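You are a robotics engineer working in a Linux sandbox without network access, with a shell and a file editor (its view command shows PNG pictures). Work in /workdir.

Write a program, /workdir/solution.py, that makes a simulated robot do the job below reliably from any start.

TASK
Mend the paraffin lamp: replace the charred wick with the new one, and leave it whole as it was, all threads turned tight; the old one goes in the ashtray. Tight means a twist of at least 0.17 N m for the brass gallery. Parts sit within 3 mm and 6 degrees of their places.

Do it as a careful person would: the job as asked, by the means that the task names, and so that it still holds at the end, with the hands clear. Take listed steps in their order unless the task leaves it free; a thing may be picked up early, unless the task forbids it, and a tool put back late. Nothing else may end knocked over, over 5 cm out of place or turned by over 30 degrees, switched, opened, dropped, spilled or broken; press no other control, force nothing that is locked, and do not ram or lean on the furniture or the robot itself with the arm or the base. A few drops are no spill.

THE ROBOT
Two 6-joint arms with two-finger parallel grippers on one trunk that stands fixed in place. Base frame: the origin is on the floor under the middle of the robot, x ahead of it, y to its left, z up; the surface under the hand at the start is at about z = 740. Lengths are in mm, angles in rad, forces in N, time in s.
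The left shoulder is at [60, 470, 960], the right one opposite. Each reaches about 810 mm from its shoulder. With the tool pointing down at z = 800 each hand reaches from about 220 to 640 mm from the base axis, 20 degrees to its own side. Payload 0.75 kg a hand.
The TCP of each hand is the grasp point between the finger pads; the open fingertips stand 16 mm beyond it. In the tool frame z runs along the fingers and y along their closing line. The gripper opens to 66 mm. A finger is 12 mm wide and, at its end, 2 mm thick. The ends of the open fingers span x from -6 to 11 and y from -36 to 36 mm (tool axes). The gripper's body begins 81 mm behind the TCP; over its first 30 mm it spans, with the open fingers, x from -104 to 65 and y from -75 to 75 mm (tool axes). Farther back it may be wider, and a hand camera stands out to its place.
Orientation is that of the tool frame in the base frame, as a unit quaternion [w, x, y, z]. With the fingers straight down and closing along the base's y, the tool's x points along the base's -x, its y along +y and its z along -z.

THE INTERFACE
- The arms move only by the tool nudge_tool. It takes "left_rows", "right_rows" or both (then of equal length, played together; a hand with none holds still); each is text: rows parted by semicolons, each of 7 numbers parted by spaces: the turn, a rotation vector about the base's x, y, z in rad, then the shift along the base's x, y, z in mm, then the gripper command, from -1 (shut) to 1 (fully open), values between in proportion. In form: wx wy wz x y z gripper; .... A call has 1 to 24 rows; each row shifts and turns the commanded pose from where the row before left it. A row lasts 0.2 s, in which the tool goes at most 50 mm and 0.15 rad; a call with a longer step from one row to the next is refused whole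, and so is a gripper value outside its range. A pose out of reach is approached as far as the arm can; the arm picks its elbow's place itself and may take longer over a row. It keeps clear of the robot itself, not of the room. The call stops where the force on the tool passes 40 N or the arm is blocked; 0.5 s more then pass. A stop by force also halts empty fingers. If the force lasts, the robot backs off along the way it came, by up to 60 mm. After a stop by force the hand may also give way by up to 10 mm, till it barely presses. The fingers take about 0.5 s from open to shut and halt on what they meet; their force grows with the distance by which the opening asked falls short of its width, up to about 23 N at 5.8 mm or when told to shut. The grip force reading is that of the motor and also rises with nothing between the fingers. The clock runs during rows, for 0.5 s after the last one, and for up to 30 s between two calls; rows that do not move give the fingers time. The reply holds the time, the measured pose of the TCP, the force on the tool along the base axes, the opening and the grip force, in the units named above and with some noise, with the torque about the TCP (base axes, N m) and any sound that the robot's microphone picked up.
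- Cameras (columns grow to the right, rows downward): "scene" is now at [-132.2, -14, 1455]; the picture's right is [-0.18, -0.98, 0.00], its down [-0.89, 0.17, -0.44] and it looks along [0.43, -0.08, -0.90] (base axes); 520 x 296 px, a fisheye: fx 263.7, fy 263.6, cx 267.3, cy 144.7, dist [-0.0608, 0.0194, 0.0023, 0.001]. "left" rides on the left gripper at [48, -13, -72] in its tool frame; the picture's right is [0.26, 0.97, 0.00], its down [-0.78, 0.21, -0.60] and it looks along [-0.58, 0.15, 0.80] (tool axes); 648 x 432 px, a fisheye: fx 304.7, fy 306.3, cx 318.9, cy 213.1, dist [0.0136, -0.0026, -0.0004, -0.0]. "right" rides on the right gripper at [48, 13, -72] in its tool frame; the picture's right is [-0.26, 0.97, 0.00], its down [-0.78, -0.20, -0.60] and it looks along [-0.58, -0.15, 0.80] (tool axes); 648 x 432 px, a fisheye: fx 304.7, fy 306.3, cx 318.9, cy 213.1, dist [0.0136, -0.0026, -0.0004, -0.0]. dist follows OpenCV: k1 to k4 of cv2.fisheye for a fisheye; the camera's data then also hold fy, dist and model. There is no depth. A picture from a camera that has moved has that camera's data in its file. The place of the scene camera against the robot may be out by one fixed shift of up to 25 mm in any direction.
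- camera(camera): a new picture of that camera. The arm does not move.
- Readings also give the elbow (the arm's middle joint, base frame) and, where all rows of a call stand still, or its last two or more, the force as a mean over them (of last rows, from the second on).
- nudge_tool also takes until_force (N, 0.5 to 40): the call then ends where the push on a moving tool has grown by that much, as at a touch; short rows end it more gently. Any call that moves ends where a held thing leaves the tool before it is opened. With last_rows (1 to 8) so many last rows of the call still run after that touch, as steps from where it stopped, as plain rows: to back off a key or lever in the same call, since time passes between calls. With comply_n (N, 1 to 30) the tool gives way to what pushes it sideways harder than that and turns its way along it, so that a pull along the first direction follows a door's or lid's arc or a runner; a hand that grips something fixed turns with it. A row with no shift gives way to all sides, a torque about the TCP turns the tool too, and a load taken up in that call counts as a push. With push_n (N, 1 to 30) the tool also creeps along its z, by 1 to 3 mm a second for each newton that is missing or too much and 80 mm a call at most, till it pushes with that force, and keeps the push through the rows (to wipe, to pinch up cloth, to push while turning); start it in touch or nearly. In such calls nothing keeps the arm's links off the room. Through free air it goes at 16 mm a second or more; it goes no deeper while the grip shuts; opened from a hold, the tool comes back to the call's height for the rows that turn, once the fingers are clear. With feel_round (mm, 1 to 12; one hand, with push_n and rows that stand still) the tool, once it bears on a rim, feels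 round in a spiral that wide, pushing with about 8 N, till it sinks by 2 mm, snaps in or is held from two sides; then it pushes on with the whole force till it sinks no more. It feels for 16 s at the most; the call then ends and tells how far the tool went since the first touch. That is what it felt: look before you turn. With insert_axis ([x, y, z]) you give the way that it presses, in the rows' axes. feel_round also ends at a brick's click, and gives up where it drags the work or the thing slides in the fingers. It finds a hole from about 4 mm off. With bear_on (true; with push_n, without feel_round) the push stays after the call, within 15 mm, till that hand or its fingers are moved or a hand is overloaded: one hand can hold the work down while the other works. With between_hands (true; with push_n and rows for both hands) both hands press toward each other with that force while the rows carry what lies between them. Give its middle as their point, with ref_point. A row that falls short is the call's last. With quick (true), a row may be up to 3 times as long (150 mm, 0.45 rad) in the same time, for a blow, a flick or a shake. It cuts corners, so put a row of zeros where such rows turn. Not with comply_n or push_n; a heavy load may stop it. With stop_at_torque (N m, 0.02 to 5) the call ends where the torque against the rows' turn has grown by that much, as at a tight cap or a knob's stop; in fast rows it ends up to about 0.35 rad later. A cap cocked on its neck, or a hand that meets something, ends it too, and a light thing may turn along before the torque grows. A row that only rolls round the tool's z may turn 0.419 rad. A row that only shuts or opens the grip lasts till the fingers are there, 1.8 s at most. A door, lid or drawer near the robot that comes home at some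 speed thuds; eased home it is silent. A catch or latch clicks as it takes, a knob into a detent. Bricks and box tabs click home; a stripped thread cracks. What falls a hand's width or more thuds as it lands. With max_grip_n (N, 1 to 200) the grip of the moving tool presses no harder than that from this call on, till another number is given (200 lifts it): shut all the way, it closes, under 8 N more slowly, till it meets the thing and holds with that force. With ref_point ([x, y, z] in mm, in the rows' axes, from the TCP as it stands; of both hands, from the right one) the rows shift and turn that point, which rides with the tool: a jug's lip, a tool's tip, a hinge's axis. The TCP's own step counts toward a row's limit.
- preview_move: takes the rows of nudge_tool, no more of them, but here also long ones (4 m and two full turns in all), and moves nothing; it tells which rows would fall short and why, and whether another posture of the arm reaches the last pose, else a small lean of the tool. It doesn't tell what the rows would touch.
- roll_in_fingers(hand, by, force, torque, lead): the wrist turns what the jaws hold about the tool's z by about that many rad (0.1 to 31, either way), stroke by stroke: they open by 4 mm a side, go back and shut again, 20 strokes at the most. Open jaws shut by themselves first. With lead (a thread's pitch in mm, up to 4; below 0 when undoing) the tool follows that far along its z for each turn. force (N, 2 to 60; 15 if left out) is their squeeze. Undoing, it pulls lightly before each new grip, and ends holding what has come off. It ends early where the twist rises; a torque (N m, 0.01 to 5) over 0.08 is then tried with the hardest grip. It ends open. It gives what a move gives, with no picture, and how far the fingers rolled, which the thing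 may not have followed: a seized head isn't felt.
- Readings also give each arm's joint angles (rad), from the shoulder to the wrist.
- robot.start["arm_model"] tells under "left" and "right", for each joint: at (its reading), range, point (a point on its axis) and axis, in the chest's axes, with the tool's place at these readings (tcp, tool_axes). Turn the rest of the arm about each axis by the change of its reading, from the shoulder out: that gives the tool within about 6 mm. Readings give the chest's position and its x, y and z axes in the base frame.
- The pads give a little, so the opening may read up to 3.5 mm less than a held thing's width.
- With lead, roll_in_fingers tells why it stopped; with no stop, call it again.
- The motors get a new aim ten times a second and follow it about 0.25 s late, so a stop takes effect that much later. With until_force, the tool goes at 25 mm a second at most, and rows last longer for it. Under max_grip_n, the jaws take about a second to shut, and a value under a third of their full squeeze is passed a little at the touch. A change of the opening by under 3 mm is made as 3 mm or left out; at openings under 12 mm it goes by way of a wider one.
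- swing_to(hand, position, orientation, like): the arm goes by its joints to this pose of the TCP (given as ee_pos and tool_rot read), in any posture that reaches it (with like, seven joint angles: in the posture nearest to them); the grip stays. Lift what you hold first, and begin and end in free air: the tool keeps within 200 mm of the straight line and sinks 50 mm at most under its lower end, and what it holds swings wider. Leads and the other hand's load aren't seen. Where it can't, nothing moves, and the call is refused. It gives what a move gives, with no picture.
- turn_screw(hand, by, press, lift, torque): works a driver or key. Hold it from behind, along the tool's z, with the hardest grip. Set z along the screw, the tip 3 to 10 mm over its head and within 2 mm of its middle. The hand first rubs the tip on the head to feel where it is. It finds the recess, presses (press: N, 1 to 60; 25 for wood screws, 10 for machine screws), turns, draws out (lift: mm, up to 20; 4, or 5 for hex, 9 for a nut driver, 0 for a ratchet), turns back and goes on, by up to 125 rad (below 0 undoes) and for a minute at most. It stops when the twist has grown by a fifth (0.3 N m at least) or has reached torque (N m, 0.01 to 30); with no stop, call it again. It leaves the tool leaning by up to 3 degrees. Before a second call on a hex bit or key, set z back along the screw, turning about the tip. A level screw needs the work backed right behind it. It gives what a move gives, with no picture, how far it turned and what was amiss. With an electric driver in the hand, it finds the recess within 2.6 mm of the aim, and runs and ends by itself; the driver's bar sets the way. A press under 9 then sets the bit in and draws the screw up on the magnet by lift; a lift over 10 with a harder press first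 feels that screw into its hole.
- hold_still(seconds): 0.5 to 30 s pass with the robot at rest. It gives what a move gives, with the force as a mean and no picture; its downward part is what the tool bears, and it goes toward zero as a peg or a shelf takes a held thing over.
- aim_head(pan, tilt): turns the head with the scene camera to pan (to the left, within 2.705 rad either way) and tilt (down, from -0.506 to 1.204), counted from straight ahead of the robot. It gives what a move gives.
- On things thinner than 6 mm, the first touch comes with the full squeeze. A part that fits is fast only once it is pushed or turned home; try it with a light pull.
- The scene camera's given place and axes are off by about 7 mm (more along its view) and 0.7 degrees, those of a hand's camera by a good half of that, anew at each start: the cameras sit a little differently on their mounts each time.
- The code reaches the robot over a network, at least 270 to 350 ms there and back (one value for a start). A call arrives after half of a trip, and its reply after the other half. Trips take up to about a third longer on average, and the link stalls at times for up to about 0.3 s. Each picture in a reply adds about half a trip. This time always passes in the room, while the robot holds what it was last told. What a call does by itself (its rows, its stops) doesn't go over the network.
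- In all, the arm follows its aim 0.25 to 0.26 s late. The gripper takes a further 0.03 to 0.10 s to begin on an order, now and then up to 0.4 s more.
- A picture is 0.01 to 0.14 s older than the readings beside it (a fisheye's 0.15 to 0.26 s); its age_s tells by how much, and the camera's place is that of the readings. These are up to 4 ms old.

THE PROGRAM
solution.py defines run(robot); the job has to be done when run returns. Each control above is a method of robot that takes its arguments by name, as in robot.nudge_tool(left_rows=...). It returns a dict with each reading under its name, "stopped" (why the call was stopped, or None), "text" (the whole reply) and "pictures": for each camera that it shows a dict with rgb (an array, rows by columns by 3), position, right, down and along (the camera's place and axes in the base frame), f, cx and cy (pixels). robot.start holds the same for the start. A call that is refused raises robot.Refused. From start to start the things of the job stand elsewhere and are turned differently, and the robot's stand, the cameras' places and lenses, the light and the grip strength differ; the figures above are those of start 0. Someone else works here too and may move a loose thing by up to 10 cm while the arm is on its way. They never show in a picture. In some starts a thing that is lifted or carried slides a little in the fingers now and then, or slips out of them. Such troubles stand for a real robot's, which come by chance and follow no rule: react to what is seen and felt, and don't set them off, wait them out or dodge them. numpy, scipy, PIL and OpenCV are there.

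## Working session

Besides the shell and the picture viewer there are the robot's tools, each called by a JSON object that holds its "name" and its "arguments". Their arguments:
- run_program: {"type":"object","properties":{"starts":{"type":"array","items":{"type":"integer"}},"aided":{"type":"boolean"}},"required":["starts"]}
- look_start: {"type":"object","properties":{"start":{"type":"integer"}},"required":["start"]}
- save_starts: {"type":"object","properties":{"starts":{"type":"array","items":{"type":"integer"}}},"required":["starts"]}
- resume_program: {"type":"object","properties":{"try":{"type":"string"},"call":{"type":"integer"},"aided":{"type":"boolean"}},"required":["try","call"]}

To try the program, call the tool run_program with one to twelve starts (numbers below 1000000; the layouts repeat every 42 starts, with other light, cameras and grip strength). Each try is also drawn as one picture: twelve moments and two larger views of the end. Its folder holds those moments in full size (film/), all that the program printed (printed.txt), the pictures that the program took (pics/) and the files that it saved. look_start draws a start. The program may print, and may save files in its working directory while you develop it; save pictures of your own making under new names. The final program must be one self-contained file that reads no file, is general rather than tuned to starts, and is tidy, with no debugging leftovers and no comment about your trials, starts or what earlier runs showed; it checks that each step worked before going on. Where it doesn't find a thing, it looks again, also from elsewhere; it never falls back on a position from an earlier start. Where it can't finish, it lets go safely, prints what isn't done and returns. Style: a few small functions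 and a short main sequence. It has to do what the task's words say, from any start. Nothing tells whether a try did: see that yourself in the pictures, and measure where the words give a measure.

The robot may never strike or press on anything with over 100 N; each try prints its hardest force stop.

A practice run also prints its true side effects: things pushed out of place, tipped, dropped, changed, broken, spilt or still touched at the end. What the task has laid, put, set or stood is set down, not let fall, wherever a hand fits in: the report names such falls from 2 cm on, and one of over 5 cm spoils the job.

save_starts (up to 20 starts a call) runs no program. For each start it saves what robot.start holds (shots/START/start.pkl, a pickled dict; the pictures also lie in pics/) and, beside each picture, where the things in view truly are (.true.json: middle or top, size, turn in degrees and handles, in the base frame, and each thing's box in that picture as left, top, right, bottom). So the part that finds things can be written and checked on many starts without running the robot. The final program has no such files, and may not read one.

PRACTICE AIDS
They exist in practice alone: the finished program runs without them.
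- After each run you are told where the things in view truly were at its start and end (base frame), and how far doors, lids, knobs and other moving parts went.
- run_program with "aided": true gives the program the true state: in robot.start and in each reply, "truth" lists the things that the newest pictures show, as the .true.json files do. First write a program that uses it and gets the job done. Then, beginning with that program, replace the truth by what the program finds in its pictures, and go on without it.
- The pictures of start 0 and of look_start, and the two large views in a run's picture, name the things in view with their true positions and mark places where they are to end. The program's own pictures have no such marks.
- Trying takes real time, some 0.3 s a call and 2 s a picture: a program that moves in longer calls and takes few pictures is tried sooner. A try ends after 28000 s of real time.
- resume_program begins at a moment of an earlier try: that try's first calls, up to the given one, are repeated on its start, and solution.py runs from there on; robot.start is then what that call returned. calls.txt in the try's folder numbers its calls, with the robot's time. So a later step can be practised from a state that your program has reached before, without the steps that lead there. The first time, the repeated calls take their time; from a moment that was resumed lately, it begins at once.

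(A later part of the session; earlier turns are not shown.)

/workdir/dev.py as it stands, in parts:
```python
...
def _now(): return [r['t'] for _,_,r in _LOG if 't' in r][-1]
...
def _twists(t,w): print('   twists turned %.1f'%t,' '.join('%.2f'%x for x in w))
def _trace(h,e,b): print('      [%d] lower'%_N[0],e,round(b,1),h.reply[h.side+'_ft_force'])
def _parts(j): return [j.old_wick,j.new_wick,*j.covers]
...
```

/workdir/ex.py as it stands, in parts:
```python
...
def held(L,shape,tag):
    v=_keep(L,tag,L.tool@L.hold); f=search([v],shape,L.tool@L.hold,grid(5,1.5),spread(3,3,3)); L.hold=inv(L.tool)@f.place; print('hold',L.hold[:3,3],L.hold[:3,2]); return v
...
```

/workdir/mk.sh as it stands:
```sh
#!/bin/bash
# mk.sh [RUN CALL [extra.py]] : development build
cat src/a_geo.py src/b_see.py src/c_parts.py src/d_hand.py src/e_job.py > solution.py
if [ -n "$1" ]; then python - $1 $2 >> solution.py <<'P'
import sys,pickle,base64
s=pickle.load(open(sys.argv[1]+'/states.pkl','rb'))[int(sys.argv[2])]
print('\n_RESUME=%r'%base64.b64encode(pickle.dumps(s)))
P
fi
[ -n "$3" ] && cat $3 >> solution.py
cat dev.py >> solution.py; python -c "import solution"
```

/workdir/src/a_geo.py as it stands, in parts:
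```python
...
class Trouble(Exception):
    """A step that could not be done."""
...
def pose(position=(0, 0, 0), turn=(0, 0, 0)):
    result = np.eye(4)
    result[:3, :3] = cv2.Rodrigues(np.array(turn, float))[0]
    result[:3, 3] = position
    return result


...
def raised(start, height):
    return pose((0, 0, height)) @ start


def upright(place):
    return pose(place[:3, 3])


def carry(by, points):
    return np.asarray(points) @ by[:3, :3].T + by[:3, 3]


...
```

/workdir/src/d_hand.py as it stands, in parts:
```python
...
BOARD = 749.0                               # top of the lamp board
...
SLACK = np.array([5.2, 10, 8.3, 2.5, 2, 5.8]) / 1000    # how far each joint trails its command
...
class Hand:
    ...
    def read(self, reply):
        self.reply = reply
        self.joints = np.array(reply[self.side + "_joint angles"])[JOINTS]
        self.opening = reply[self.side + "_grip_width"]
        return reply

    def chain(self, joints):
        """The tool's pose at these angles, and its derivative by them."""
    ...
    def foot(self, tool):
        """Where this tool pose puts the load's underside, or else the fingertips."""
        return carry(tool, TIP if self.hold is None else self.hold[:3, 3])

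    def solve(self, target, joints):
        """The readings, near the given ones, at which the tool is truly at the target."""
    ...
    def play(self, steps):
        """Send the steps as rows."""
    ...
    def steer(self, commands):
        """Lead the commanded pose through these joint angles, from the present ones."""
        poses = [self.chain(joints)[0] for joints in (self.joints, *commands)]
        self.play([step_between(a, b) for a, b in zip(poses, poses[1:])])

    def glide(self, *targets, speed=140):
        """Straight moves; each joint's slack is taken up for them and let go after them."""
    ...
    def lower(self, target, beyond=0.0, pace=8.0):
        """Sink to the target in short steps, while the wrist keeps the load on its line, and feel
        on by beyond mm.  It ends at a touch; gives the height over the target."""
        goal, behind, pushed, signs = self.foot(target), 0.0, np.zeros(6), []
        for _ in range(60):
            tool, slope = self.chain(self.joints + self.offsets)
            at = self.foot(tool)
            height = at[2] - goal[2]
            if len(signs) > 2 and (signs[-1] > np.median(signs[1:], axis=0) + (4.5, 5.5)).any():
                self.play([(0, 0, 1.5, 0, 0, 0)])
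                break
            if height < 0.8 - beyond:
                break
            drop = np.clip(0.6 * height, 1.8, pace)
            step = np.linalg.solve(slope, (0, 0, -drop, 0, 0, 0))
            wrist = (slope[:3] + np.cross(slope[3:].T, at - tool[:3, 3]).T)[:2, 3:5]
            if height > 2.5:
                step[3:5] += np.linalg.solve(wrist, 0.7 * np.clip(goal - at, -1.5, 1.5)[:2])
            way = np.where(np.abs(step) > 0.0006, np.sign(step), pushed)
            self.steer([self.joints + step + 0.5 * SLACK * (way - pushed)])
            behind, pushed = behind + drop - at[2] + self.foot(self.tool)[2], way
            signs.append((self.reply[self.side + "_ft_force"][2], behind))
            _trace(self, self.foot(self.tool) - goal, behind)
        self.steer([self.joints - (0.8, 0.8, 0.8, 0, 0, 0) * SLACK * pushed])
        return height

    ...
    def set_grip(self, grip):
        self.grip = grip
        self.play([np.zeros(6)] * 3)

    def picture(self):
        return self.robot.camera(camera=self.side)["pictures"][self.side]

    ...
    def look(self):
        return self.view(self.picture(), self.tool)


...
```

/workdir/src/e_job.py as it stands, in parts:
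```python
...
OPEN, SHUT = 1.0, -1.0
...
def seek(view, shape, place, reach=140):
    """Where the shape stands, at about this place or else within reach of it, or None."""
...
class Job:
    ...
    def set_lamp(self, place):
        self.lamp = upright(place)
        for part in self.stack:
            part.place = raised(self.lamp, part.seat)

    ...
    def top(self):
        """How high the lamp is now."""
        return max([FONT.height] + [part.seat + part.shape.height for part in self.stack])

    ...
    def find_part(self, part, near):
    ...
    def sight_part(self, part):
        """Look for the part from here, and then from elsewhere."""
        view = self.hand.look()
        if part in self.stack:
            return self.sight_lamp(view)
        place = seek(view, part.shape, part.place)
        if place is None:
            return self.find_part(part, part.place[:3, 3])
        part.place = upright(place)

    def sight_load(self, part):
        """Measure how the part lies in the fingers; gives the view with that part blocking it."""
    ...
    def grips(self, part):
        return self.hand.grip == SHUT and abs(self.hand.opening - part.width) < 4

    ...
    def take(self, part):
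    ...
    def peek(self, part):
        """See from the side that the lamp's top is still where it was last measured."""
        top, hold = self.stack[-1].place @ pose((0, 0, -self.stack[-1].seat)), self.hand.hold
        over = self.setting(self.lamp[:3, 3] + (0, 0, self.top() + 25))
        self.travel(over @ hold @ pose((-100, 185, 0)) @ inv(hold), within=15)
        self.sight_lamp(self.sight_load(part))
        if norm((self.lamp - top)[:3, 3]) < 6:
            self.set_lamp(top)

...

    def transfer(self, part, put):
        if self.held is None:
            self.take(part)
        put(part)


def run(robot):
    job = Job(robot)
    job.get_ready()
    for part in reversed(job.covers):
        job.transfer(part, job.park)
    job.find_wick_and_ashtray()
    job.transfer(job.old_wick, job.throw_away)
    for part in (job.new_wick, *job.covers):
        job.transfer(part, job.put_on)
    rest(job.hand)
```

```bash
cd /workdir && python - <<'E'
s=open('src/d_hand.py').read()
a=s.index('        goal, behind, pushed, signs'); b=s.index('        self.steer([self.joints - (0.8')
s=s[:a]+'''        goal, pushed, stalled, forces = self.foot(target), np.zeros(6), 0.0, []
        for _ in range(70):
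            tool, slope = self.chain(self.joints + self.offsets)
            at = self.foot(tool)
            height = at[2] - goal[2]
            if len(forces) > 2 and (stalled > 5.2 or forces[-1] > np.median(forces[1:]) + 4.5):
                self.play([(0, 0, 1.5, 0, 0, 0)])
                break
            if height < 0.8 - beyond:
                break
            drop = np.clip(0.6 * height, 1.8, pace)
            step = np.linalg.solve(slope, (0, 0, -drop, 0, 0, 0))
            wrist = (slope[:3] + np.cross(slope[3:].T, at - tool[:3, 3]).T)[:2, 3:5]
            if height > 2.5:
                step[3:5] += np.linalg.solve(wrist, 0.7 * np.clip(goal - at, -1.5, 1.5)[:2])
            way = np.where(np.abs(step) > 0.0006, np.sign(step), pushed)
            self.steer([self.joints + step + 0.5 * SLACK * (way - pushed)])
            sunk, pushed = at[2] - self.foot(self.tool)[2], way
            stalled = stalled + drop - sunk if forces and sunk < 0.3 * drop else 0.0
            forces.append(self.reply[self.side + "_ft_force"][2])
            _trace(self, self.foot(self.tool) - goal, stalled)
'''+s[b:]
open('src/d_hand.py','w').write(s)
s=open('src/e_job.py').read()
s=s.replace('''        top, hold = self.stack[-1].place @ pose((0, 0, -self.stack[-1].seat)), self.hand.hold
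''','''        top, hold = pose((*self.stack[-1].place[:2, 3], self.lamp[2, 3])), self.hand.hold
''')
s=s.replace('''        part.place = upright(place)

    # ------------------------------------------------------------ the gallery's''','''        part.place = pose(carry(place, (0, 0, part.shape.height)) - (0, 0, part.shape.height))

    # ------------------------------------------------------------ the gallery's''')
a=s.index('    def transfer(self, part, put):'); b=s.index('def run(robot):')
s=s[:a]+'''    def recover(self, part):
        """After a mishap: get the hand clear, and find the part again if it isn't held."""
        hand, near = self.hand, self.hand.foot(self.hand.tool)
        at_lamp = norm((near - self.lamp[:3, 3])[:2]) < 40
        if not (self.held and self.grips(part)):
            self.held = hand.hold = None
            hand.set_grip(OPEN)
        clear = BOARD + 25 + (self.top() if at_lamp else part.shape.height)
        hand.glide(raised(hand.tool, max(0, clear - hand.foot(hand.tool)[2])), speed=60)
        if self.held:
            return
        _mishap(self)
        if part in self.stack:
            self.stack.remove(part)
        if at_lamp and seek(hand.look(), part.shape, raised(self.lamp, part.seat), 20) is not None:
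            self.stack.append(part)
            self.set_lamp(self.lamp)
        else:
            self.find_part(part, np.r_[near[:2], BOARD])

    def transfer(self, part, put):
        """Take the part and put it, in up to four tries."""
        for attempt in range(4):
            try:
                if attempt:
                    self.recover(part)
                if self.held is None:
                    self.take(part)
                return put(part)
            except Trouble as trouble:
                print(trouble)
        raise Trouble(f"the {part.name} isn't where it belongs")


'''+s[b:]
open('src/e_job.py','w').write(s)
s=open('dev.py').read()
s=s.replace("def _trace(","def _mishap(j): print('   [%d] MISHAP t=%.0f'%(_N[0],_now())); j.robot.camera(camera='scene'); j.hand.picture()\ndef _trace(")
open('dev.py','w').write(s)
E
./mk.sh
```

```text
(no output)
```

{"name": "run_program", "arguments": {"starts": [1,3,7,11], "aided": true}}

```text
start 1: the program ran to its end; ended at 631 s after 408 calls; force stops 0; side effects: none; picture: runs/023_start1/film.png
truly, at the start (base frame, mm): wick middle [365.0, 62.0, 769.0], turned 136.0 degrees; glass chimney middle [520.0, 230.0, 903.0], turned -90.0 degrees; opal shade middle [520.0, 230.0, 915.0], turned -90.0 degrees; brass gallery middle [520.0, 230.0, 843.0], turned -90.0 degrees; dish top [430.0, -30.0, 753.0], turned -90.0 degrees; ashtray middle [430.0, -30.0, 758.0], turned -90.0 degrees; lamp font middle [520.0, 230.0, 795.0], turned -90.0 degrees; lamp board middle [500.0, 230.0, 756.0], turned -90.0 degrees
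truly, at the end (base frame, mm): glass chimney middle [525.0, 230.0, 903.0], turned -91.0 degrees; opal shade middle [526.0, 231.0, 915.0], turned -89.0 degrees; brass gallery middle [524.0, 231.0, 843.0], turned 47.0 degrees; charred wick middle [420.0, -20.0, 773.0], turned -114.0 degrees; dish top [431.0, -31.0, 753.0], turned -90.0 degrees; lamp font middle [524.0, 231.0, 795.0], turned -94.0 degrees; lamp board middle [500.0, 230.0, 756.0], turned -90.0 degrees
.0, 966.0] yaw -89.0 tilt 0 foot 936.0
      [387] lower [-0.2 -0.  50.3] 0.0 [4.0, -2.3, 1.7]
      [388] truth opal shade [523.0, 231.0, 960.0] yaw -89.0 tilt 0 foot 930.0
      [388] lower [-1.3 -0.1 44.2] 0.0 [5.8, -3.0, 1.7]
      [389] truth opal shade [524.0, 231.0, 958.0] yaw -89.0 tilt 0 foot 927.0
      [389] lower [ 0.4  0.5 41.6] 0.0 [2.0, -1.0, 4.7]
      [390] truth opal shade [524.0, 231.0, 952.0] yaw -89.0 tilt 1 foot 921.0
      [390] lower [ 0.1  0.1 36. ] 0.0 [3.4, -1.3, 2.9]
      [391] truth opal shade [523.0, 231.0, 945.0] yaw -89.0 tilt 1 foot 915.0
      [391] lower [-1.   0.4 29.6] 0.0 [3.0, -1.6, 3.1]
      [392] truth opal shade [524.0, 231.0, 942.0] yaw -89.0 tilt 1 foot 911.0
      [392] lower [-0.  -0.1 25.9] 0.0 [0.6, -1.7, 3.2]
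      [393] truth opal shade [524.0, 230.0, 936.0] yaw -89.0 tilt 1 foot 905.0
      [393] lower [-0.2 -0.5 20.4] 0.0 [1.3, -0.9, 1.9]
      [394] truth opal shade [524.0, 231.0, 929.0] yaw -89.0 tilt 1 foot 898.0
      [394] lower [ 0.1 -0.5 12.9] 0.0 [-0.1, 0.2, 2.7]
      [395] truth opal shade [524.0, 231.0, 924.0] yaw -89.0 tilt 1 foot 893.0
      [395] lower [ 0.4 -0.2  8.2] 0.0 [1.1, 0.2, 3.4]
      [396] truth opal shade [524.0, 231.0, 919.0] yaw -89.0 tilt 1 foot 888.0
      [396] lower [-0.1  0.1  2.6] 0.0 [1.5, -1.5, 2.7]
      [397] truth opal shade [523.0, 231.0, 917.0] yaw -89.0 tilt 1 foot 886.0
      [397] lower [-0.4  0.3  1.2] 0.0 [0.4, -0.8, 2.9]
      [398] truth opal shade [524.0, 231.0, 915.0] yaw -89.0 tilt 1 foot 884.0
      [398] lower [-0.6  0.3 -1.5] 0.0 [0.5, 0.2, 2.8]
      [399] truth opal shade [524.0, 231.0, 915.0] yaw -89.0 tilt 0 foot 884.0
      [399] lower [ 0.1  0.  -1.6] 1.7 [2.3, -1.7, 4.5]
      [400] lower [ 1.2 -0.5 -1.3] 3.8 [1.5, -0.7, 6.5]
      [401] truth opal shade [525.0, 231.0, 915.0] yaw -89.0 tilt 0 foot 884.0
      [401] lower [ 2.1 -0.2 -1.7] 5.2 [2.8, -1.2, 7.3]
      [402] lower [ 2.6  0.1 -1.7] 7.0 [5.4, -2.3, 11.1]
   [404] lower -> -1.7 foot [536.1 231.4 884.6] z [ 14.9  -7.6 -54.8] j6 -0.016 w 45.2 F [1.7, -0.5, 4.1] T [-0.07, -0.05, 0.02]
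      [405] truth opal shade [526.0, 231.0, 915.0] yaw -89.0 tilt 0 foot 885.0
      [407] truth glass chimney [525.0, 230.0, 903.0] yaw -91.0 tilt 0 foot 848.0
   [407] fit SHADE at [534.7 231.6 883.4] d=[ 1.1  0.3 -2.1] tilt 0.2 sup 0.71/0.00 n 521 (0.4s)
   [407] put_on foot [535.5 231.7 961.8] z [ 14.2  -7.1 -55.1] j6 -0.016 w 66.0 F [11.3, -5.6, 0.7] T [-0.02, 0.14, -0.03]
real time 735 cpu 38 sim 631

start 3: the program ran to its end; ended at 633 s after 411 calls; force stops 0; side effects: none; picture: runs/023_start3/film.png
truly, at the start (base frame, mm): wick middle [292.0, -71.0, 769.0], turned -144.0 degrees; glass chimney middle [370.0, 30.0, 903.0], turned -90.0 degrees; opal shade middle [370.0, 30.0, 915.0], turned -90.0 degrees; dish top [395.0, -152.0, 753.0], turned -179.0 degrees; lamp font middle [370.0, 30.0, 795.0], turned -90.0 degrees; lamp board middle [350.0, 30.0, 756.0], turned -90.0 degrees; ashtray middle [395.0, -152.0, 758.0], turned -179.0 degrees; lamp leaflet middle [672.0, -13.0, 873.0], turned -101.0 degrees
truly, at the end (base frame, mm): glass chimney middle [369.0, 29.0, 903.0], turned -96.0 degrees; opal shade middle [368.0, 29.0, 915.0], turned -89.0 degrees; brass gallery middle [370.0, 30.0, 843.0], turned 33.0 degrees; charred wick middle [389.0, -143.0, 773.0], turned -97.0 degrees; dish top [395.0, -152.0, 753.0], turned -179.0 degrees; ashtray middle [395.0, -152.0, 758.0], turned -179.0 degrees
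]
      [392] truth opal shade [368.0, 30.0, 956.0] yaw -89.0 tilt 1 foot 925.0
      [392] lower [ 0.5  0.4 39. ] 0.0 [5.6, -5.6, 1.8]
      [393] truth opal shade [368.0, 30.0, 952.0] yaw -89.0 tilt 1 foot 921.0
      [393] lower [ 0.4  0.4 34.9] 0.0 [4.3, -4.7, 2.5]
      [394] truth opal shade [367.0, 31.0, 945.0] yaw -89.0 tilt 1 foot 914.0
      [394] lower [-0.1  1.2 28.9] 0.0 [3.7, -4.8, 3.0]
      [395] truth opal shade [367.0, 32.0, 940.0] yaw -89.0 tilt 1 foot 909.0
      [395] lower [-0.2  1.3 23.6] 0.0 [4.1, -4.5, 1.3]
      [396] truth opal shade [367.0, 30.0, 934.0] yaw -89.0 tilt 1 foot 904.0
      [396] lower [-0.2 -0.8 17.9] 0.0 [3.1, -4.2, 1.1]
      [397] truth glass chimney [368.0, 30.0, 903.0] yaw -96.0 tilt 0 foot 848.0
      [397] truth opal shade [367.0, 30.0, 933.0] yaw -89.0 tilt 1 foot 902.0
      [397] lower [-0.4 -0.5 15.8] 0.0 [-0.4, -0.4, 3.1]
      [398] truth opal shade [367.0, 30.0, 927.0] yaw -89.0 tilt 1 foot 896.0
      [398] lower [-0.4 -0.4 10.7] 0.0 [-0.1, -2.2, 2.5]
      [399] truth opal shade [367.0, 30.0, 922.0] yaw -89.0 tilt 1 foot 891.0
      [399] lower [-0.5 -0.2  5.4] 0.0 [0.5, -0.5, 2.4]
      [400] truth opal shade [367.0, 30.0, 918.0] yaw -89.0 tilt 1 foot 887.0
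      [400] lower [-0.3 -0.6  1.8] 0.0 [0.4, -1.1, 3.4]
      [401] truth opal shade [367.0, 30.0, 916.0] yaw -89.0 tilt 1 foot 885.0
      [401] lower [-0.2 -0.8  0.4] 0.0 [1.1, -0.3, 2.5]
      [402] truth opal shade [367.0, 30.0, 915.0] yaw -89.0 tilt 0 foot 884.0
      [402] lower [-0.1 -0.8 -2. ] 0.0 [1.9, -4.1, 5.8]
      [403] truth glass chimney [369.0, 29.0, 903.0] yaw -96.0 tilt 0 foot 848.0
      [403] lower [ 0.5 -1.6 -1.8] 2.0 [0.0, -1.0, 6.1]
      [404] truth opal shade [367.0, 29.0, 915.0] yaw -89.0 tilt 0 foot 885.0
      [404] lower [ 0.5 -1.7 -2.3] 3.3 [0.6, -1.1, 6.6]
      [405] truth glass chimney [369.0, 28.0, 903.0] yaw -96.0 tilt 0 foot 848.0
      [405] truth opal shade [368.0, 29.0, 915.0] yaw -89.0 tilt 0 foot 885.0
      [405] lower [ 1.3 -2.8 -1.5] 5.9 [4.0, -5.2, 10.1]
      [407] truth glass chimney [369.0, 29.0, 903.0] yaw -96.0 tilt 0 foot 848.0
   [407] lower -> -1.5 foot [367.1  28.6 884. ] z [  8.9 -13.1 -55.1] j6 -0.045 w 45.0 F [5.2, -6.2, 5.2] T [0.13, 0.14, -0.04]
   [410] fit SHADE at [365.9  28.7 884.9] d=[ 0.3 -2.1 -1. ] tilt 0.2 sup 0.70/0.00 n 559 (0.4s)
   [410] put_on foot [365.9  30.4 963.2] z [  8.6 -12.6 -55.2] j6 -0.045 w 66.0 F [2.9, -5.0, -0.6] T [0.1, 0.06, 0.0]
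real time 737 cpu 41 sim 633

start 7: the program ran to its end; ended at 286 s after 164 calls; force stops 0; side effects: pl wick old is still touched; picture: runs/023_start7/film.png
truly, at the start (base frame, mm): wick middle [497.0, -39.0, 769.0], turned -172.0 degrees; glass chimney middle [470.0, 80.0, 903.0], turned -90.0 degrees; opal shade middle [470.0, 80.0, 915.0], turned -90.0 degrees; brass gallery middle [470.0, 80.0, 843.0], turned -90.0 degrees; dish top [342.0, -134.0, 753.0], turned -11.0 degrees; ashtray middle [342.0, -134.0, 758.0], turned -11.0 degrees; lamp font middle [470.0, 80.0, 795.0], turned -90.0 degrees; lamp board middle [450.0, 80.0, 756.0], turned -90.0 degrees
truly, at the end (base frame, mm): wick middle [497.0, -39.0, 769.0], turned -172.0 degrees; burner cone middle [525.0, 243.0, 762.0], turned -72.0 degrees; glass chimney middle [539.0, 414.0, 804.0], turned -52.0 degrees; opal shade middle [379.0, 404.0, 779.0], turned -58.0 degrees; brass gallery middle [374.0, 264.0, 767.0], turned 43.0 degrees; charred wick middle [471.0, 79.0, 888.0], turned -92.0 degrees; dish top [342.0, -134.0, 753.0], turned -11.0 degrees; lamp font middle [470.0, 80.0, 795.0], turned -90.0 degrees; lamp board middle [450.0, 80.0, 756.0], turned -90.0 degrees; lamp leaflet middle [745.0, 132.0, 873.0], turned -89.0 degrees; ashtray middle [342.0, -134.0, 758.0], turned -11.0 degrees
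tilt 0 foot 749.0
   [144] fit CONE at [517.7 243.5 751.3] d=[-1.2 -0.5  0.7] tilt 0.6 sup 0.71/0.00 n 302 (0.2s)
   [144] park foot [516.3 244.5 794.9] z [  4.3  -1.9 -57.1] j6 -0.037 w 65.8 F [7.4, -3.2, -2.5] T [-0.01, -0.06, -0.03]
== [144] t=254 step 6 find_wick_and_ashtray 
   [145] travel foot [365.7  35.7 922.7] z [  0.1  -0.3 -57.3] j6 -0.042 w 65.8 F [4.7, -5.7, 2.2] T [0.1, 0.02, -0.07]
   [146] fit WICK at [489.4 -39.6 748.4] d=[ 88.2 -19.9  -0.4] tilt 0.3 sup 0.60/0.31 n 75 (0.4s)
   [147] travel foot [329.7  -9.5 917.5] z [ -0.3   0.4 -57.3] j6 -0.028 w 65.8 F [-4.1, 4.4, -1.7] T [-0.07, -0.13, 0.08]
   [148] blue [ 332.2 -132.7  748.8]
== [148] t=262 step 7 transfer charred wick
   [150] travel foot [462.1  79.3 883.4] z [ 10.8 -10.4 -55.3] j6 -0.035 w 65.8 F [10.1, -8.0, -0.8] T [0.03, 0.17, 0.01]
   [151] fit WITH_WICK at [461.2  81.8 750.7] d=[0.3 0.8 0.2] tilt 0.1 sup 0.58/0.43 n 511 (0.4s)
      [152] lower [-0.9 -0.8 30.2] 0.0 [4.5, -5.2, 1.0]
      [153] lower [-0.3 -1.3 27.3] 0.0 [1.7, -2.0, 2.6]
      [154] lower [-0.5 -0.9 20.3] 0.0 [0.6, -1.4, 2.8]
      [155] lower [ 0.5  1.4 12.8] 0.0 [1.4, -0.7, 3.5]
      [156] lower [0.6 1.1 5.6] 0.0 [1.0, -1.4, 3.8]
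      [157] lower [-1.1 -0.4  2.7] 0.0 [0.8, -1.7, 3.0]
      [158] lower [-1.  -0.4 -1.5] 0.0 [1.2, -0.8, 2.6]
   [159] lower -> -1.5 foot [459.8  82.2 844.8] z [ 11.  -10.4 -55.3] j6 -0.040 w 65.8 F [-2.5, 1.5, 0.1] T [0.01, 0.15, 0.0]
      [160] truth charred wick [470.0, 79.0, 841.0] yaw -92.0 tilt 0 foot 820.0
   [160] shut_on foot [460.6  80.9 845.1] z [ 11.3 -10.7 -55.1] j6 -0.042 w 23.0 F [-0.5, 0.1, -0.2] T [-0.06, -0.09, 0.07]
      [161] truth charred wick [472.0, 79.0, 870.0] yaw -92.0 tilt 0 foot 849.0
the left hand can't reach [ 324. -115.  908.]
      [162] truth charred wick [471.0, 79.0, 888.0] yaw -92.0 tilt 1 foot 867.0
the left hand can't reach [ 324. -115.  908.]
the left hand can't reach [ 324. -115.  908.]
the left hand can't reach [ 324. -115.  908.]
Traceback (most recent call last):
  File "solution.py", line 1088, in run
    try: _run(r)
         ~~~~^^^
  File "solution.py", line 985, in run
    job.transfer(job.old_wick, job.throw_away)
    ~~~~~~~~~~~~^^^^^^^^^^^^^^^^^^^^^^^^^^^^^^
  File "solution.py", line 1069, in g
    try: f(j,*a)
         ~^^^^^^
  File "solution.py", line 976, in transfer
    raise Trouble(f"the {part.name} isn't where it belongs")
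<run_path>.Trouble: the charred wick isn't where it belongs
CRASH
real time 334 cpu 28 sim 286

start 11: the program ran to its end; ended at 694 s after 451 calls; force stops 0; side effects: none; picture: runs/023_start11/film.png
truly, at the start (base frame, mm): wick middle [318.0, 140.0, 769.0], turned 146.0 degrees; glass chimney middle [420.0, 130.0, 903.0], turned -90.0 degrees; opal shade middle [420.0, 130.0, 915.0], turned -90.0 degrees; brass gallery middle [420.0, 130.0, 843.0], turned -90.0 degrees; dish top [434.0, -87.0, 753.0], turned -97.0 degrees; ashtray middle [434.0, -87.0, 758.0], turned -97.0 degrees; lamp font middle [420.0, 130.0, 795.0], turned -90.0 degrees; lamp board middle [400.0, 130.0, 756.0], turned -90.0 degrees
truly, at the end (base frame, mm): burner cone middle [421.0, 130.0, 854.0], turned -89.0 degrees; glass chimney middle [421.0, 129.0, 903.0], turned -88.0 degrees; opal shade middle [420.0, 128.0, 915.0], turned -88.0 degrees; brass gallery middle [420.0, 130.0, 843.0], turned -4.0 degrees; charred wick middle [428.0, -76.0, 773.0], turned -103.0 degrees; dish top [434.0, -87.0, 753.0], turned -97.0 degrees; lamp font middle [420.0, 130.0, 795.0], turned -90.0 degrees; lamp board middle [400.0, 130.0, 756.0], turned -90.0 degrees
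 0.0 [1.3, -1.4, 1.5]
      [431] truth opal shade [421.0, 129.0, 974.0] yaw -88.0 tilt 1 foot 943.0
      [431] lower [ 0.5  0.3 57.8] 0.0 [2.6, -3.6, 3.2]
      [432] truth opal shade [422.0, 129.0, 970.0] yaw -88.0 tilt 1 foot 939.0
      [432] lower [ 1.4  0.1 53.9] 0.0 [1.0, -0.3, 3.6]
      [433] truth opal shade [421.0, 130.0, 963.0] yaw -88.0 tilt 1 foot 932.0
      [433] lower [ 0.6  0.8 47.3] 0.0 [1.3, -2.0, 3.1]
      [434] truth opal shade [419.0, 129.0, 958.0] yaw -88.0 tilt 0 foot 927.0
      [434] lower [-1.  -0.8 42.7] 0.0 [0.0, -0.7, 2.7]
      [435] truth opal shade [420.0, 130.0, 952.0] yaw -88.0 tilt 1 foot 921.0
      [435] lower [ 0.   1.3 36. ] 0.0 [1.2, -0.8, 2.6]
      [436] truth opal shade [420.0, 130.0, 946.0] yaw -88.0 tilt 1 foot 915.0
      [436] lower [ 0.5  1.  30.4] 0.0 [1.0, -0.5, 3.5]
      [437] truth opal shade [419.0, 129.0, 940.0] yaw -88.0 tilt 1 foot 910.0
      [437] lower [-1.5 -0.4 24.1] 0.0 [0.7, -0.6, 3.3]
      [438] truth opal shade [420.0, 130.0, 934.0] yaw -88.0 tilt 1 foot 903.0
      [438] lower [ 0.2  0.8 18.6] 0.0 [0.4, -0.2, 2.1]
      [439] truth opal shade [420.0, 129.0, 928.0] yaw -88.0 tilt 1 foot 897.0
      [439] lower [-0.2  0.5 12.6] 0.0 [1.0, -1.9, 3.4]
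      [440] truth opal shade [420.0, 129.0, 921.0] yaw -88.0 tilt 1 foot 890.0
      [440] lower [-0.1  0.3  5.5] 0.0 [1.7, 0.5, 3.1]
      [441] truth opal shade [420.0, 129.0, 919.0] yaw -88.0 tilt 1 foot 888.0
      [441] lower [ 0.3 -0.1  2.8] 0.0 [1.0, 0.0, 2.6]
      [442] truth opal shade [420.0, 129.0, 917.0] yaw -88.0 tilt 1 foot 886.0
      [442] lower [-0.2  0.3  0.8] 0.0 [2.0, -0.8, 3.6]
      [443] truth opal shade [420.0, 129.0, 915.0] yaw -88.0 tilt 1 foot 884.0
      [443] lower [ 0.1  0.  -0.7] 0.0 [2.2, -0.9, 5.4]
      [444] lower [ 0.4 -0.3 -0.9] 1.6 [3.4, -2.7, 6.3]
      [445] truth opal shade [420.0, 128.0, 915.0] yaw -88.0 tilt 0 foot 884.0
      [445] lower [ 1.  -0.9 -1.2] 3.1 [3.6, -3.0, 9.2]
      [447] truth opal shade [420.0, 129.0, 915.0] yaw -88.0 tilt 0 foot 884.0
   [447] lower -> -1.2 foot [424.6 128.3 885. ] z [ 12.1 -10.3 -55.1] j6 0.009 w 46.0 F [-3.5, 3.6, -1.1] T [-0.08, -0.19, -0.02]
      [448] truth opal shade [420.0, 128.0, 915.0] yaw -88.0 tilt 0 foot 885.0
   [450] fit SHADE at [423.7 129.6 884.5] d=[-0.1 -0.1 -1.1] tilt 0.1 sup 0.69/0.00 n 511 (0.4s)
   [450] put_on foot [424.4 128.2 967.9] z [ 11.8 -10.2 -55.1] j6 0.003 w 66.0 F [4.3, -3.6, 0.2] T [0.08, 0.06, -0.02]
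real time 807 cpu 42 sim 693
```

```bash
cd /workdir; cat > summ.py <<'E'
import sys,re,collections
for run in sys.argv[1:]:
    print('#####',run); sup=collections.defaultdict(list); step=''; line=[]
    for l in open(run+'/printed.txt'):
        l=l.rstrip()
        m=re.match(r'\s+\[(\d+)\] fit (\w+) .* tilt (\S+) sup (\S+)/',l)
        if m: sup[m[2]].append(m[4][1:]); continue
        m=re.match(r'\s+\[(\d+)\] lower -> (\S+)',l)
        if m: line.append(m[2]); continue
        if l.startswith('=='): line.append('|'+l.split()[1]+l.split()[-1]); continue
        if re.match(r'\s+\[\d+\] (truth|lower|travel|shut_on|sight_load|park|put_on|throw_away|screw_on|comes_off|blue)',l) or l.startswith('      hold'): continue
        print(l[:230])
    print(' '.join(line)); print('; '.join(k+' '+' '.join(v) for k,v in sup.items()))
E
python summ.py runs/023_start*; for s in 1 3 11; do echo $s; grep "truth lamp font" runs/023_start$s/printed.txt | awk '{print $1,$5,$6,$9}' | tr '\n' ';'; echo; grep "truth brass" runs/023_start$s/printed.txt | awk '{print $1,$9,$13}' | tr '\n' ';'; echo; done
```

```text
##### runs/023_start1
cal left off [ 0.5  0.2 -0.2 -1.4 -2.5  0.4] mount [-1.1 -1.4  1.6 -0.3 -0.4 -0.1] lamp [529.6 230.4 748.2] n 4 cost 4.8
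   twists turned 12.9 0.16 0.23 0.22 0.22 0.21 0.18 0.17 0.14 0.15 0.22 0.19 0.22 0.21 0.16 0.17 0.20 0.21 0.17 0.21 0.25 0.25 0.23 0.18 0.21 0.30 0.36 0.37 0.43
real time 735 cpu 38 sim 631
|[0]get_ready |[13]shade -0.1 0.2 |[40]chimney 0.7 0.9 |[69]gallery 0.1 1.6 |[111]cone 0.4 1.7 |[139]find_wick_and_ashtray |[143]wick -0.5 -0.2 |[175]wick -1.1 -0.1 |[208]cone -0.0 -0.9 |[240]gallery 0.3 1.4 0.6 |[322]chimney 0.6 -0.5 |[356]shade 0.3 -1.7
LAMP .63 .77 .75 .74 .71 .71; Fingers .88; SHADE .76 .74 .74 .70 .74 .73 .71; WITH_GALLERY .56 .65 .56 .62; CHIMNEY .46 .52 .53 .49 .60; GALLERY .59 .64 .65 .63 .64 .59 .54; WITH_CONE .67 .66 .61; CONE .63 .69 .69 .60 .59; WICK .67 .64 .69 .63 .73 .65; WITH_WICK .64 .66; FONT .65
##### runs/023_start11
cal left off [-1.2 -0.  -0.4  2.6  0.3  0.5] mount [ 1.6  3.8 -0.1 -0.2 -0.  -0.3] lamp [423.3 130.1 748.7] n 4 cost 3.9
the gallery stuck 13 mm over its seat
   twists turned 13.5 0.16 0.13 0.19 0.19 0.21 0.18 0.23 0.18 0.16 0.15 0.14 0.19 0.19 0.20 0.15 0.14 0.17 0.17 0.15 0.14 0.13 0.19 0.13 0.18 0.18 0.15 0.24 0.24 0.34 0.39
the chimney stuck 14 mm over its seat
real time 807 cpu 42 sim 693
|[0]get_ready |[13]shade -0.3 1.5 |[42]chimney 0.6 4.2 |[69]gallery 0.4 2.0 |[109]cone -0.7 2.5 |[138]find_wick_and_ashtray |[142]wick 0.8 -1.2 |[179]wick 0.1 -0.8 |[212]cone -0.9 -0.8 |[249]gallery 0.8 12.8 -0.6 0.0 |[349]chimney 0.1 13.6 -0.1 |[407]shade -0.5 -1.2
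LAMP .58 .79 .76 .77 .75 .71; Fingers .94; SHADE .76 .76 .75 .74 .77 .69; WITH_GALLERY .50 .71 .58 .60 .58 .55 .58 .67; CHIMNEY .52 .57 .58 .59 .59 .58 .58 .58 .64; GALLERY .60 .73 .70 .66 .70 .70 .60 .57; WITH_CONE .71 .68 .68 .71; CONE .65 .71 .72 .63 .58 .54; WICK .68 .70 .72 .64 .76 .65; WITH_WICK .73 .71 .67; FONT .71
##### runs/023_start3
cal left off [-0.9 -0.4  0.2  2.   0.9  2.3] mount [ 4.5  1.   1.1 -0.3  0.2  0.1] lamp [366.9  29.5 748. ] n 4 cost 3.7
   twists turned 12.7 0.20 0.17 0.22 0.16 0.23 0.20 0.16 0.19 0.11 0.18 0.25 0.22 0.18 0.17 0.18 0.20 0.22 0.20 0.20 0.16 0.16 0.14 0.19 0.14 0.33 0.47
real time 737 cpu 41 sim 633
|[0]get_ready |[13]shade -0.2 0.7 |[40]chimney -2.9 2.5 |[66]gallery -0.3 2.1 |[108]cone 0.6 2.4 |[136]find_wick_and_ashtray |[140]wick 0.5 0.3 |[175]wick 0.0 -1.1 |[204]cone -0.8 -1.8 |[238]gallery -0.5 -0.4 -0.5 |[325]chimney -0.8 -1.6 |[368]shade -0.0 -1.5
LAMP .66 .72 .74 .72 .69 .72; Fingers .91; SHADE .70 .75 .74 .67 .74 .70; WITH_GALLERY .48 .64 .49 .57 .53 .50 .63; CHIMNEY .54 .61 .60 .53 .53 .53 .52 .64; GALLERY .49 .62 .63 .65 .54 .54 .51 .48; WITH_CONE .67 .59 .57 .58; CONE .57 .68 .64 .56 .52; WICK .56 .65 .65 .65 .72 .54; WITH_WICK .67 .60; FONT .64
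##### runs/023_start7
cal left off [ 0.9  0.  -0.  -2.3  2.1  2. ] mount [-2.1 -6.3 -4.2 -0.1  0.3 -0.3] lamp [461.2  80.3 748.8] n 4 cost 3.5
the left hand can't reach [ 324. -115.  908.]
the left hand can't reach [ 324. -115.  908.]
the left hand can't reach [ 324. -115.  908.]
the left hand can't reach [ 324. -115.  908.]
Traceback (most recent call last):
  File "solution.py", line 1088, in run
    try: _run(r)
         ~~~~^^^
  File "solution.py", line 985, in run
    job.transfer(job.old_wick, job.throw_away)
    ~~~~~~~~~~~~^^^^^^^^^^^^^^^^^^^^^^^^^^^^^^
  File "solution.py", line 1069, in g
    try: f(j,*a)
         ~^^^^^^
  File "solution.py", line 976, in transfer
    raise Trouble(f"the {part.name} isn't where it belongs")
<run_path>.Trouble: the charred wick isn't where it belongs
CRASH
real time 334 cpu 28 sim 286
|[0]get_ready |[13]shade -0.4 0.6 |[41]chimney -1.9 1.7 |[74]gallery -0.9 1.9 |[115]cone -0.2 1.2 |[144]find_wick_and_ashtray |[148]wick -1.5
LAMP .72 .78 .75 .74 .72 .68; Fingers .91; SHADE .70 .73; WITH_GALLERY .50 .69; CHIMNEY .51 .56; GALLERY .58 .69 .69; WITH_CONE .69 .67; CONE .65 .71; WICK .60; WITH_WICK .58
1
[1] [520.0, 230.0, -90.0;[287] [523.0, 231.0, -93.0;[310] [524.0, 231.0, -93.0;[316] [524.0, 231.0, -94.0;
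[1] -90.0 825.0;[81] -71.0 825.0;[82] 54.0 826.0;[86] -22.0 827.0;[90] -96.0 829.0;[94] 45.0 829.0;[95] 46.0 836.0;[97] 46.0 880.0;[98] 64.0 782.0;[99] 64.0 773.0;[101] 65.0 766.0;[102] 65.0 758.0;[103] 64.0 751.0;[104] 64.0 749.0;[108] 64.0 749.0;[251] 64.0 749.0;[252] 64.0 777.0;[253] 46.0 874.0;[254] 46.0 877.0;[255] 46.0 880.0;[257] 46.0 878.0;[258] 46.0 873.0;[259] 46.0 868.0;[260] 46.0 863.0;[261] 46.0 857.0;[262] 46.0 851.0;[263] 46.0 846.0;[264] 46.0 840.0;[265] 46.0 834.0;[266] 46.0 829.0;[267] 44.0 829.0;[283] 46.0 829.0;[284] 13.0 829.0;[285] -21.0 829.0;[286] -55.0 828.0;[287] -89.0 828.0;[288] -122.0 828.0;[289] -157.0 828.0;[290] 169.0 828.0;[291] 135.0 827.0;[292] 134.0 828.0;[294] 135.0 827.0;[295] 103.0 827.0;[296] 70.0 827.0;[297] 35.0 827.0;[298] 2.0 827.0;[299] -32.0 827.0;[300] -66.0 826.0;[301] -100.0 826.0;[302] -134.0 826.0;[306] -167.0 826.0;[307] 176.0 826.0;[308] 159.0 826.0;[309] 142.0 826.0;[310] 125.0 825.0;[311] 109.0 825.0;[312] 92.0 825.0;[313] 75.0 825.0;[314] 58.0 825.0;[315] 54.0 825.0;[316] 52.0 825.0;[317] 47.0 825.0;
3
[1] [370.0, 30.0, -90.0;
[11] -90.0 825.0;[79] -71.0 825.0;[80] 56.0 826.0;[81] 57.0 826.0;[83] 56.0 826.0;[84] -20.0 827.0;[88] -95.0 829.0;[89] -94.0 829.0;[91] -95.0 829.0;[92] 46.0 829.0;[93] 47.0 838.0;[95] 47.0 882.0;[96] 50.0 786.0;[97] 50.0 775.0;[99] 50.0 770.0;[100] 50.0 763.0;[101] 50.0 754.0;[102] 50.0 750.0;[103] 50.0 749.0;[105] 50.0 749.0;[250] 49.0 749.0;[251] 49.0 778.0;[252] 40.0 871.0;[253] 40.0 880.0;[254] 40.0 879.0;[255] 40.0 884.0;[257] 40.0 877.0;[258] 40.0 880.0;[259] 40.0 880.0;[260] 40.0 874.0;[261] 40.0 871.0;[262] 40.0 868.0;[263] 40.0 863.0;[264] 40.0 857.0;[265] 40.0 852.0;[266] 40.0 846.0;[267] 40.0 839.0;[268] 40.0 834.0;[269] 40.0 831.0;[270] 40.0 829.0;[271] 40.0 829.0;[288] 41.0 829.0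;[289] 6.0 829.0;[290] -28.0 829.0;[291] -63.0 828.0;[292] -98.0 828.0;[293] -132.0 828.0;[294] -167.0 828.0;[295] 158.0 828.0;[296] 123.0 828.0;[300] 90.0 827.0;[301] 55.0 827.0;[302] 20.0 827.0;[303] -14.0 827.0;[304] -49.0 827.0;[305] -84.0 826.0;[306] -118.0 826.0;[307] -153.0 826.0;[311] 175.0 826.0;[312] 158.0 826.0;[313] 140.0 826.0;[314] 123.0 826.0;[315] 106.0 825.0;[316] 89.0 825.0;[317] 72.0 825.0;[318] 55.0 825.0;[319] 39.0 825.0;[320] 33.0 825.0;
11
[1] [420.0, 130.0, -90.0;
[1] -90.0 825.0;[80] -71.0 825.0;[81] 54.0 826.0;[85] -21.0 827.0;[86] -20.0 827.0;[89] -95.0 829.0;[93] 47.0 829.0;[94] 47.0 837.0;[96] 47.0 878.0;[97] 60.0 780.0;[98] 60.0 773.0;[100] 60.0 766.0;[101] 60.0 759.0;[102] 60.0 752.0;[103] 59.0 749.0;[104] 59.0 749.0;[106] 60.0 749.0;[261] 60.0 775.0;[262] 48.0 873.0;[263] 48.0 878.0;[264] 48.0 876.0;[265] 48.0 881.0;[266] 48.0 879.0;[268] 48.0 877.0;[269] 48.0 871.0;[270] 48.0 867.0;[271] 48.0 861.0;[272] 48.0 856.0;[273] 48.0 849.0;[274] 48.0 844.0;[275] 48.0 841.0;[276] 47.0 841.0;[279] 47.0 879.0;[281] 47.0 878.0;[282] 47.0 872.0;[283] 47.0 869.0;[284] 47.0 863.0;[285] 47.0 858.0;[286] 47.0 852.0;[287] 47.0 845.0;[288] 47.0 840.0;[289] 47.0 833.0;[290] 47.0 830.0;[291] 47.0 829.0;[309] 14.0 829.0;[310] -21.0 829.0;[311] -55.0 829.0;[312] -90.0 829.0;[313] -124.0 828.0;[314] -159.0 828.0;[315] 166.0 828.0;[316] 132.0 828.0;[320] 98.0 828.0;[321] 64.0 827.0;[322] 29.0 827.0;[323] -5.0 827.0;[324] -39.0 827.0;[325] -74.0 827.0;[326] -109.0 826.0;[327] -144.0 826.0;[330] -142.0 826.0;[331] -176.0 826.0;[332] 167.0 826.0;[333] 150.0 826.0;[334] 133.0 826.0;[335] 115.0 826.0;[336] 99.0 826.0;[337] 81.0 825.0;[338] 65.0 825.0;[339] 47.0 825.0;[340] 30.0 825.0;[341] 13.0 825.0;[342] 8.0 825.0;[343] 2.0 825.0;[344] -4.0 825.0;
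```

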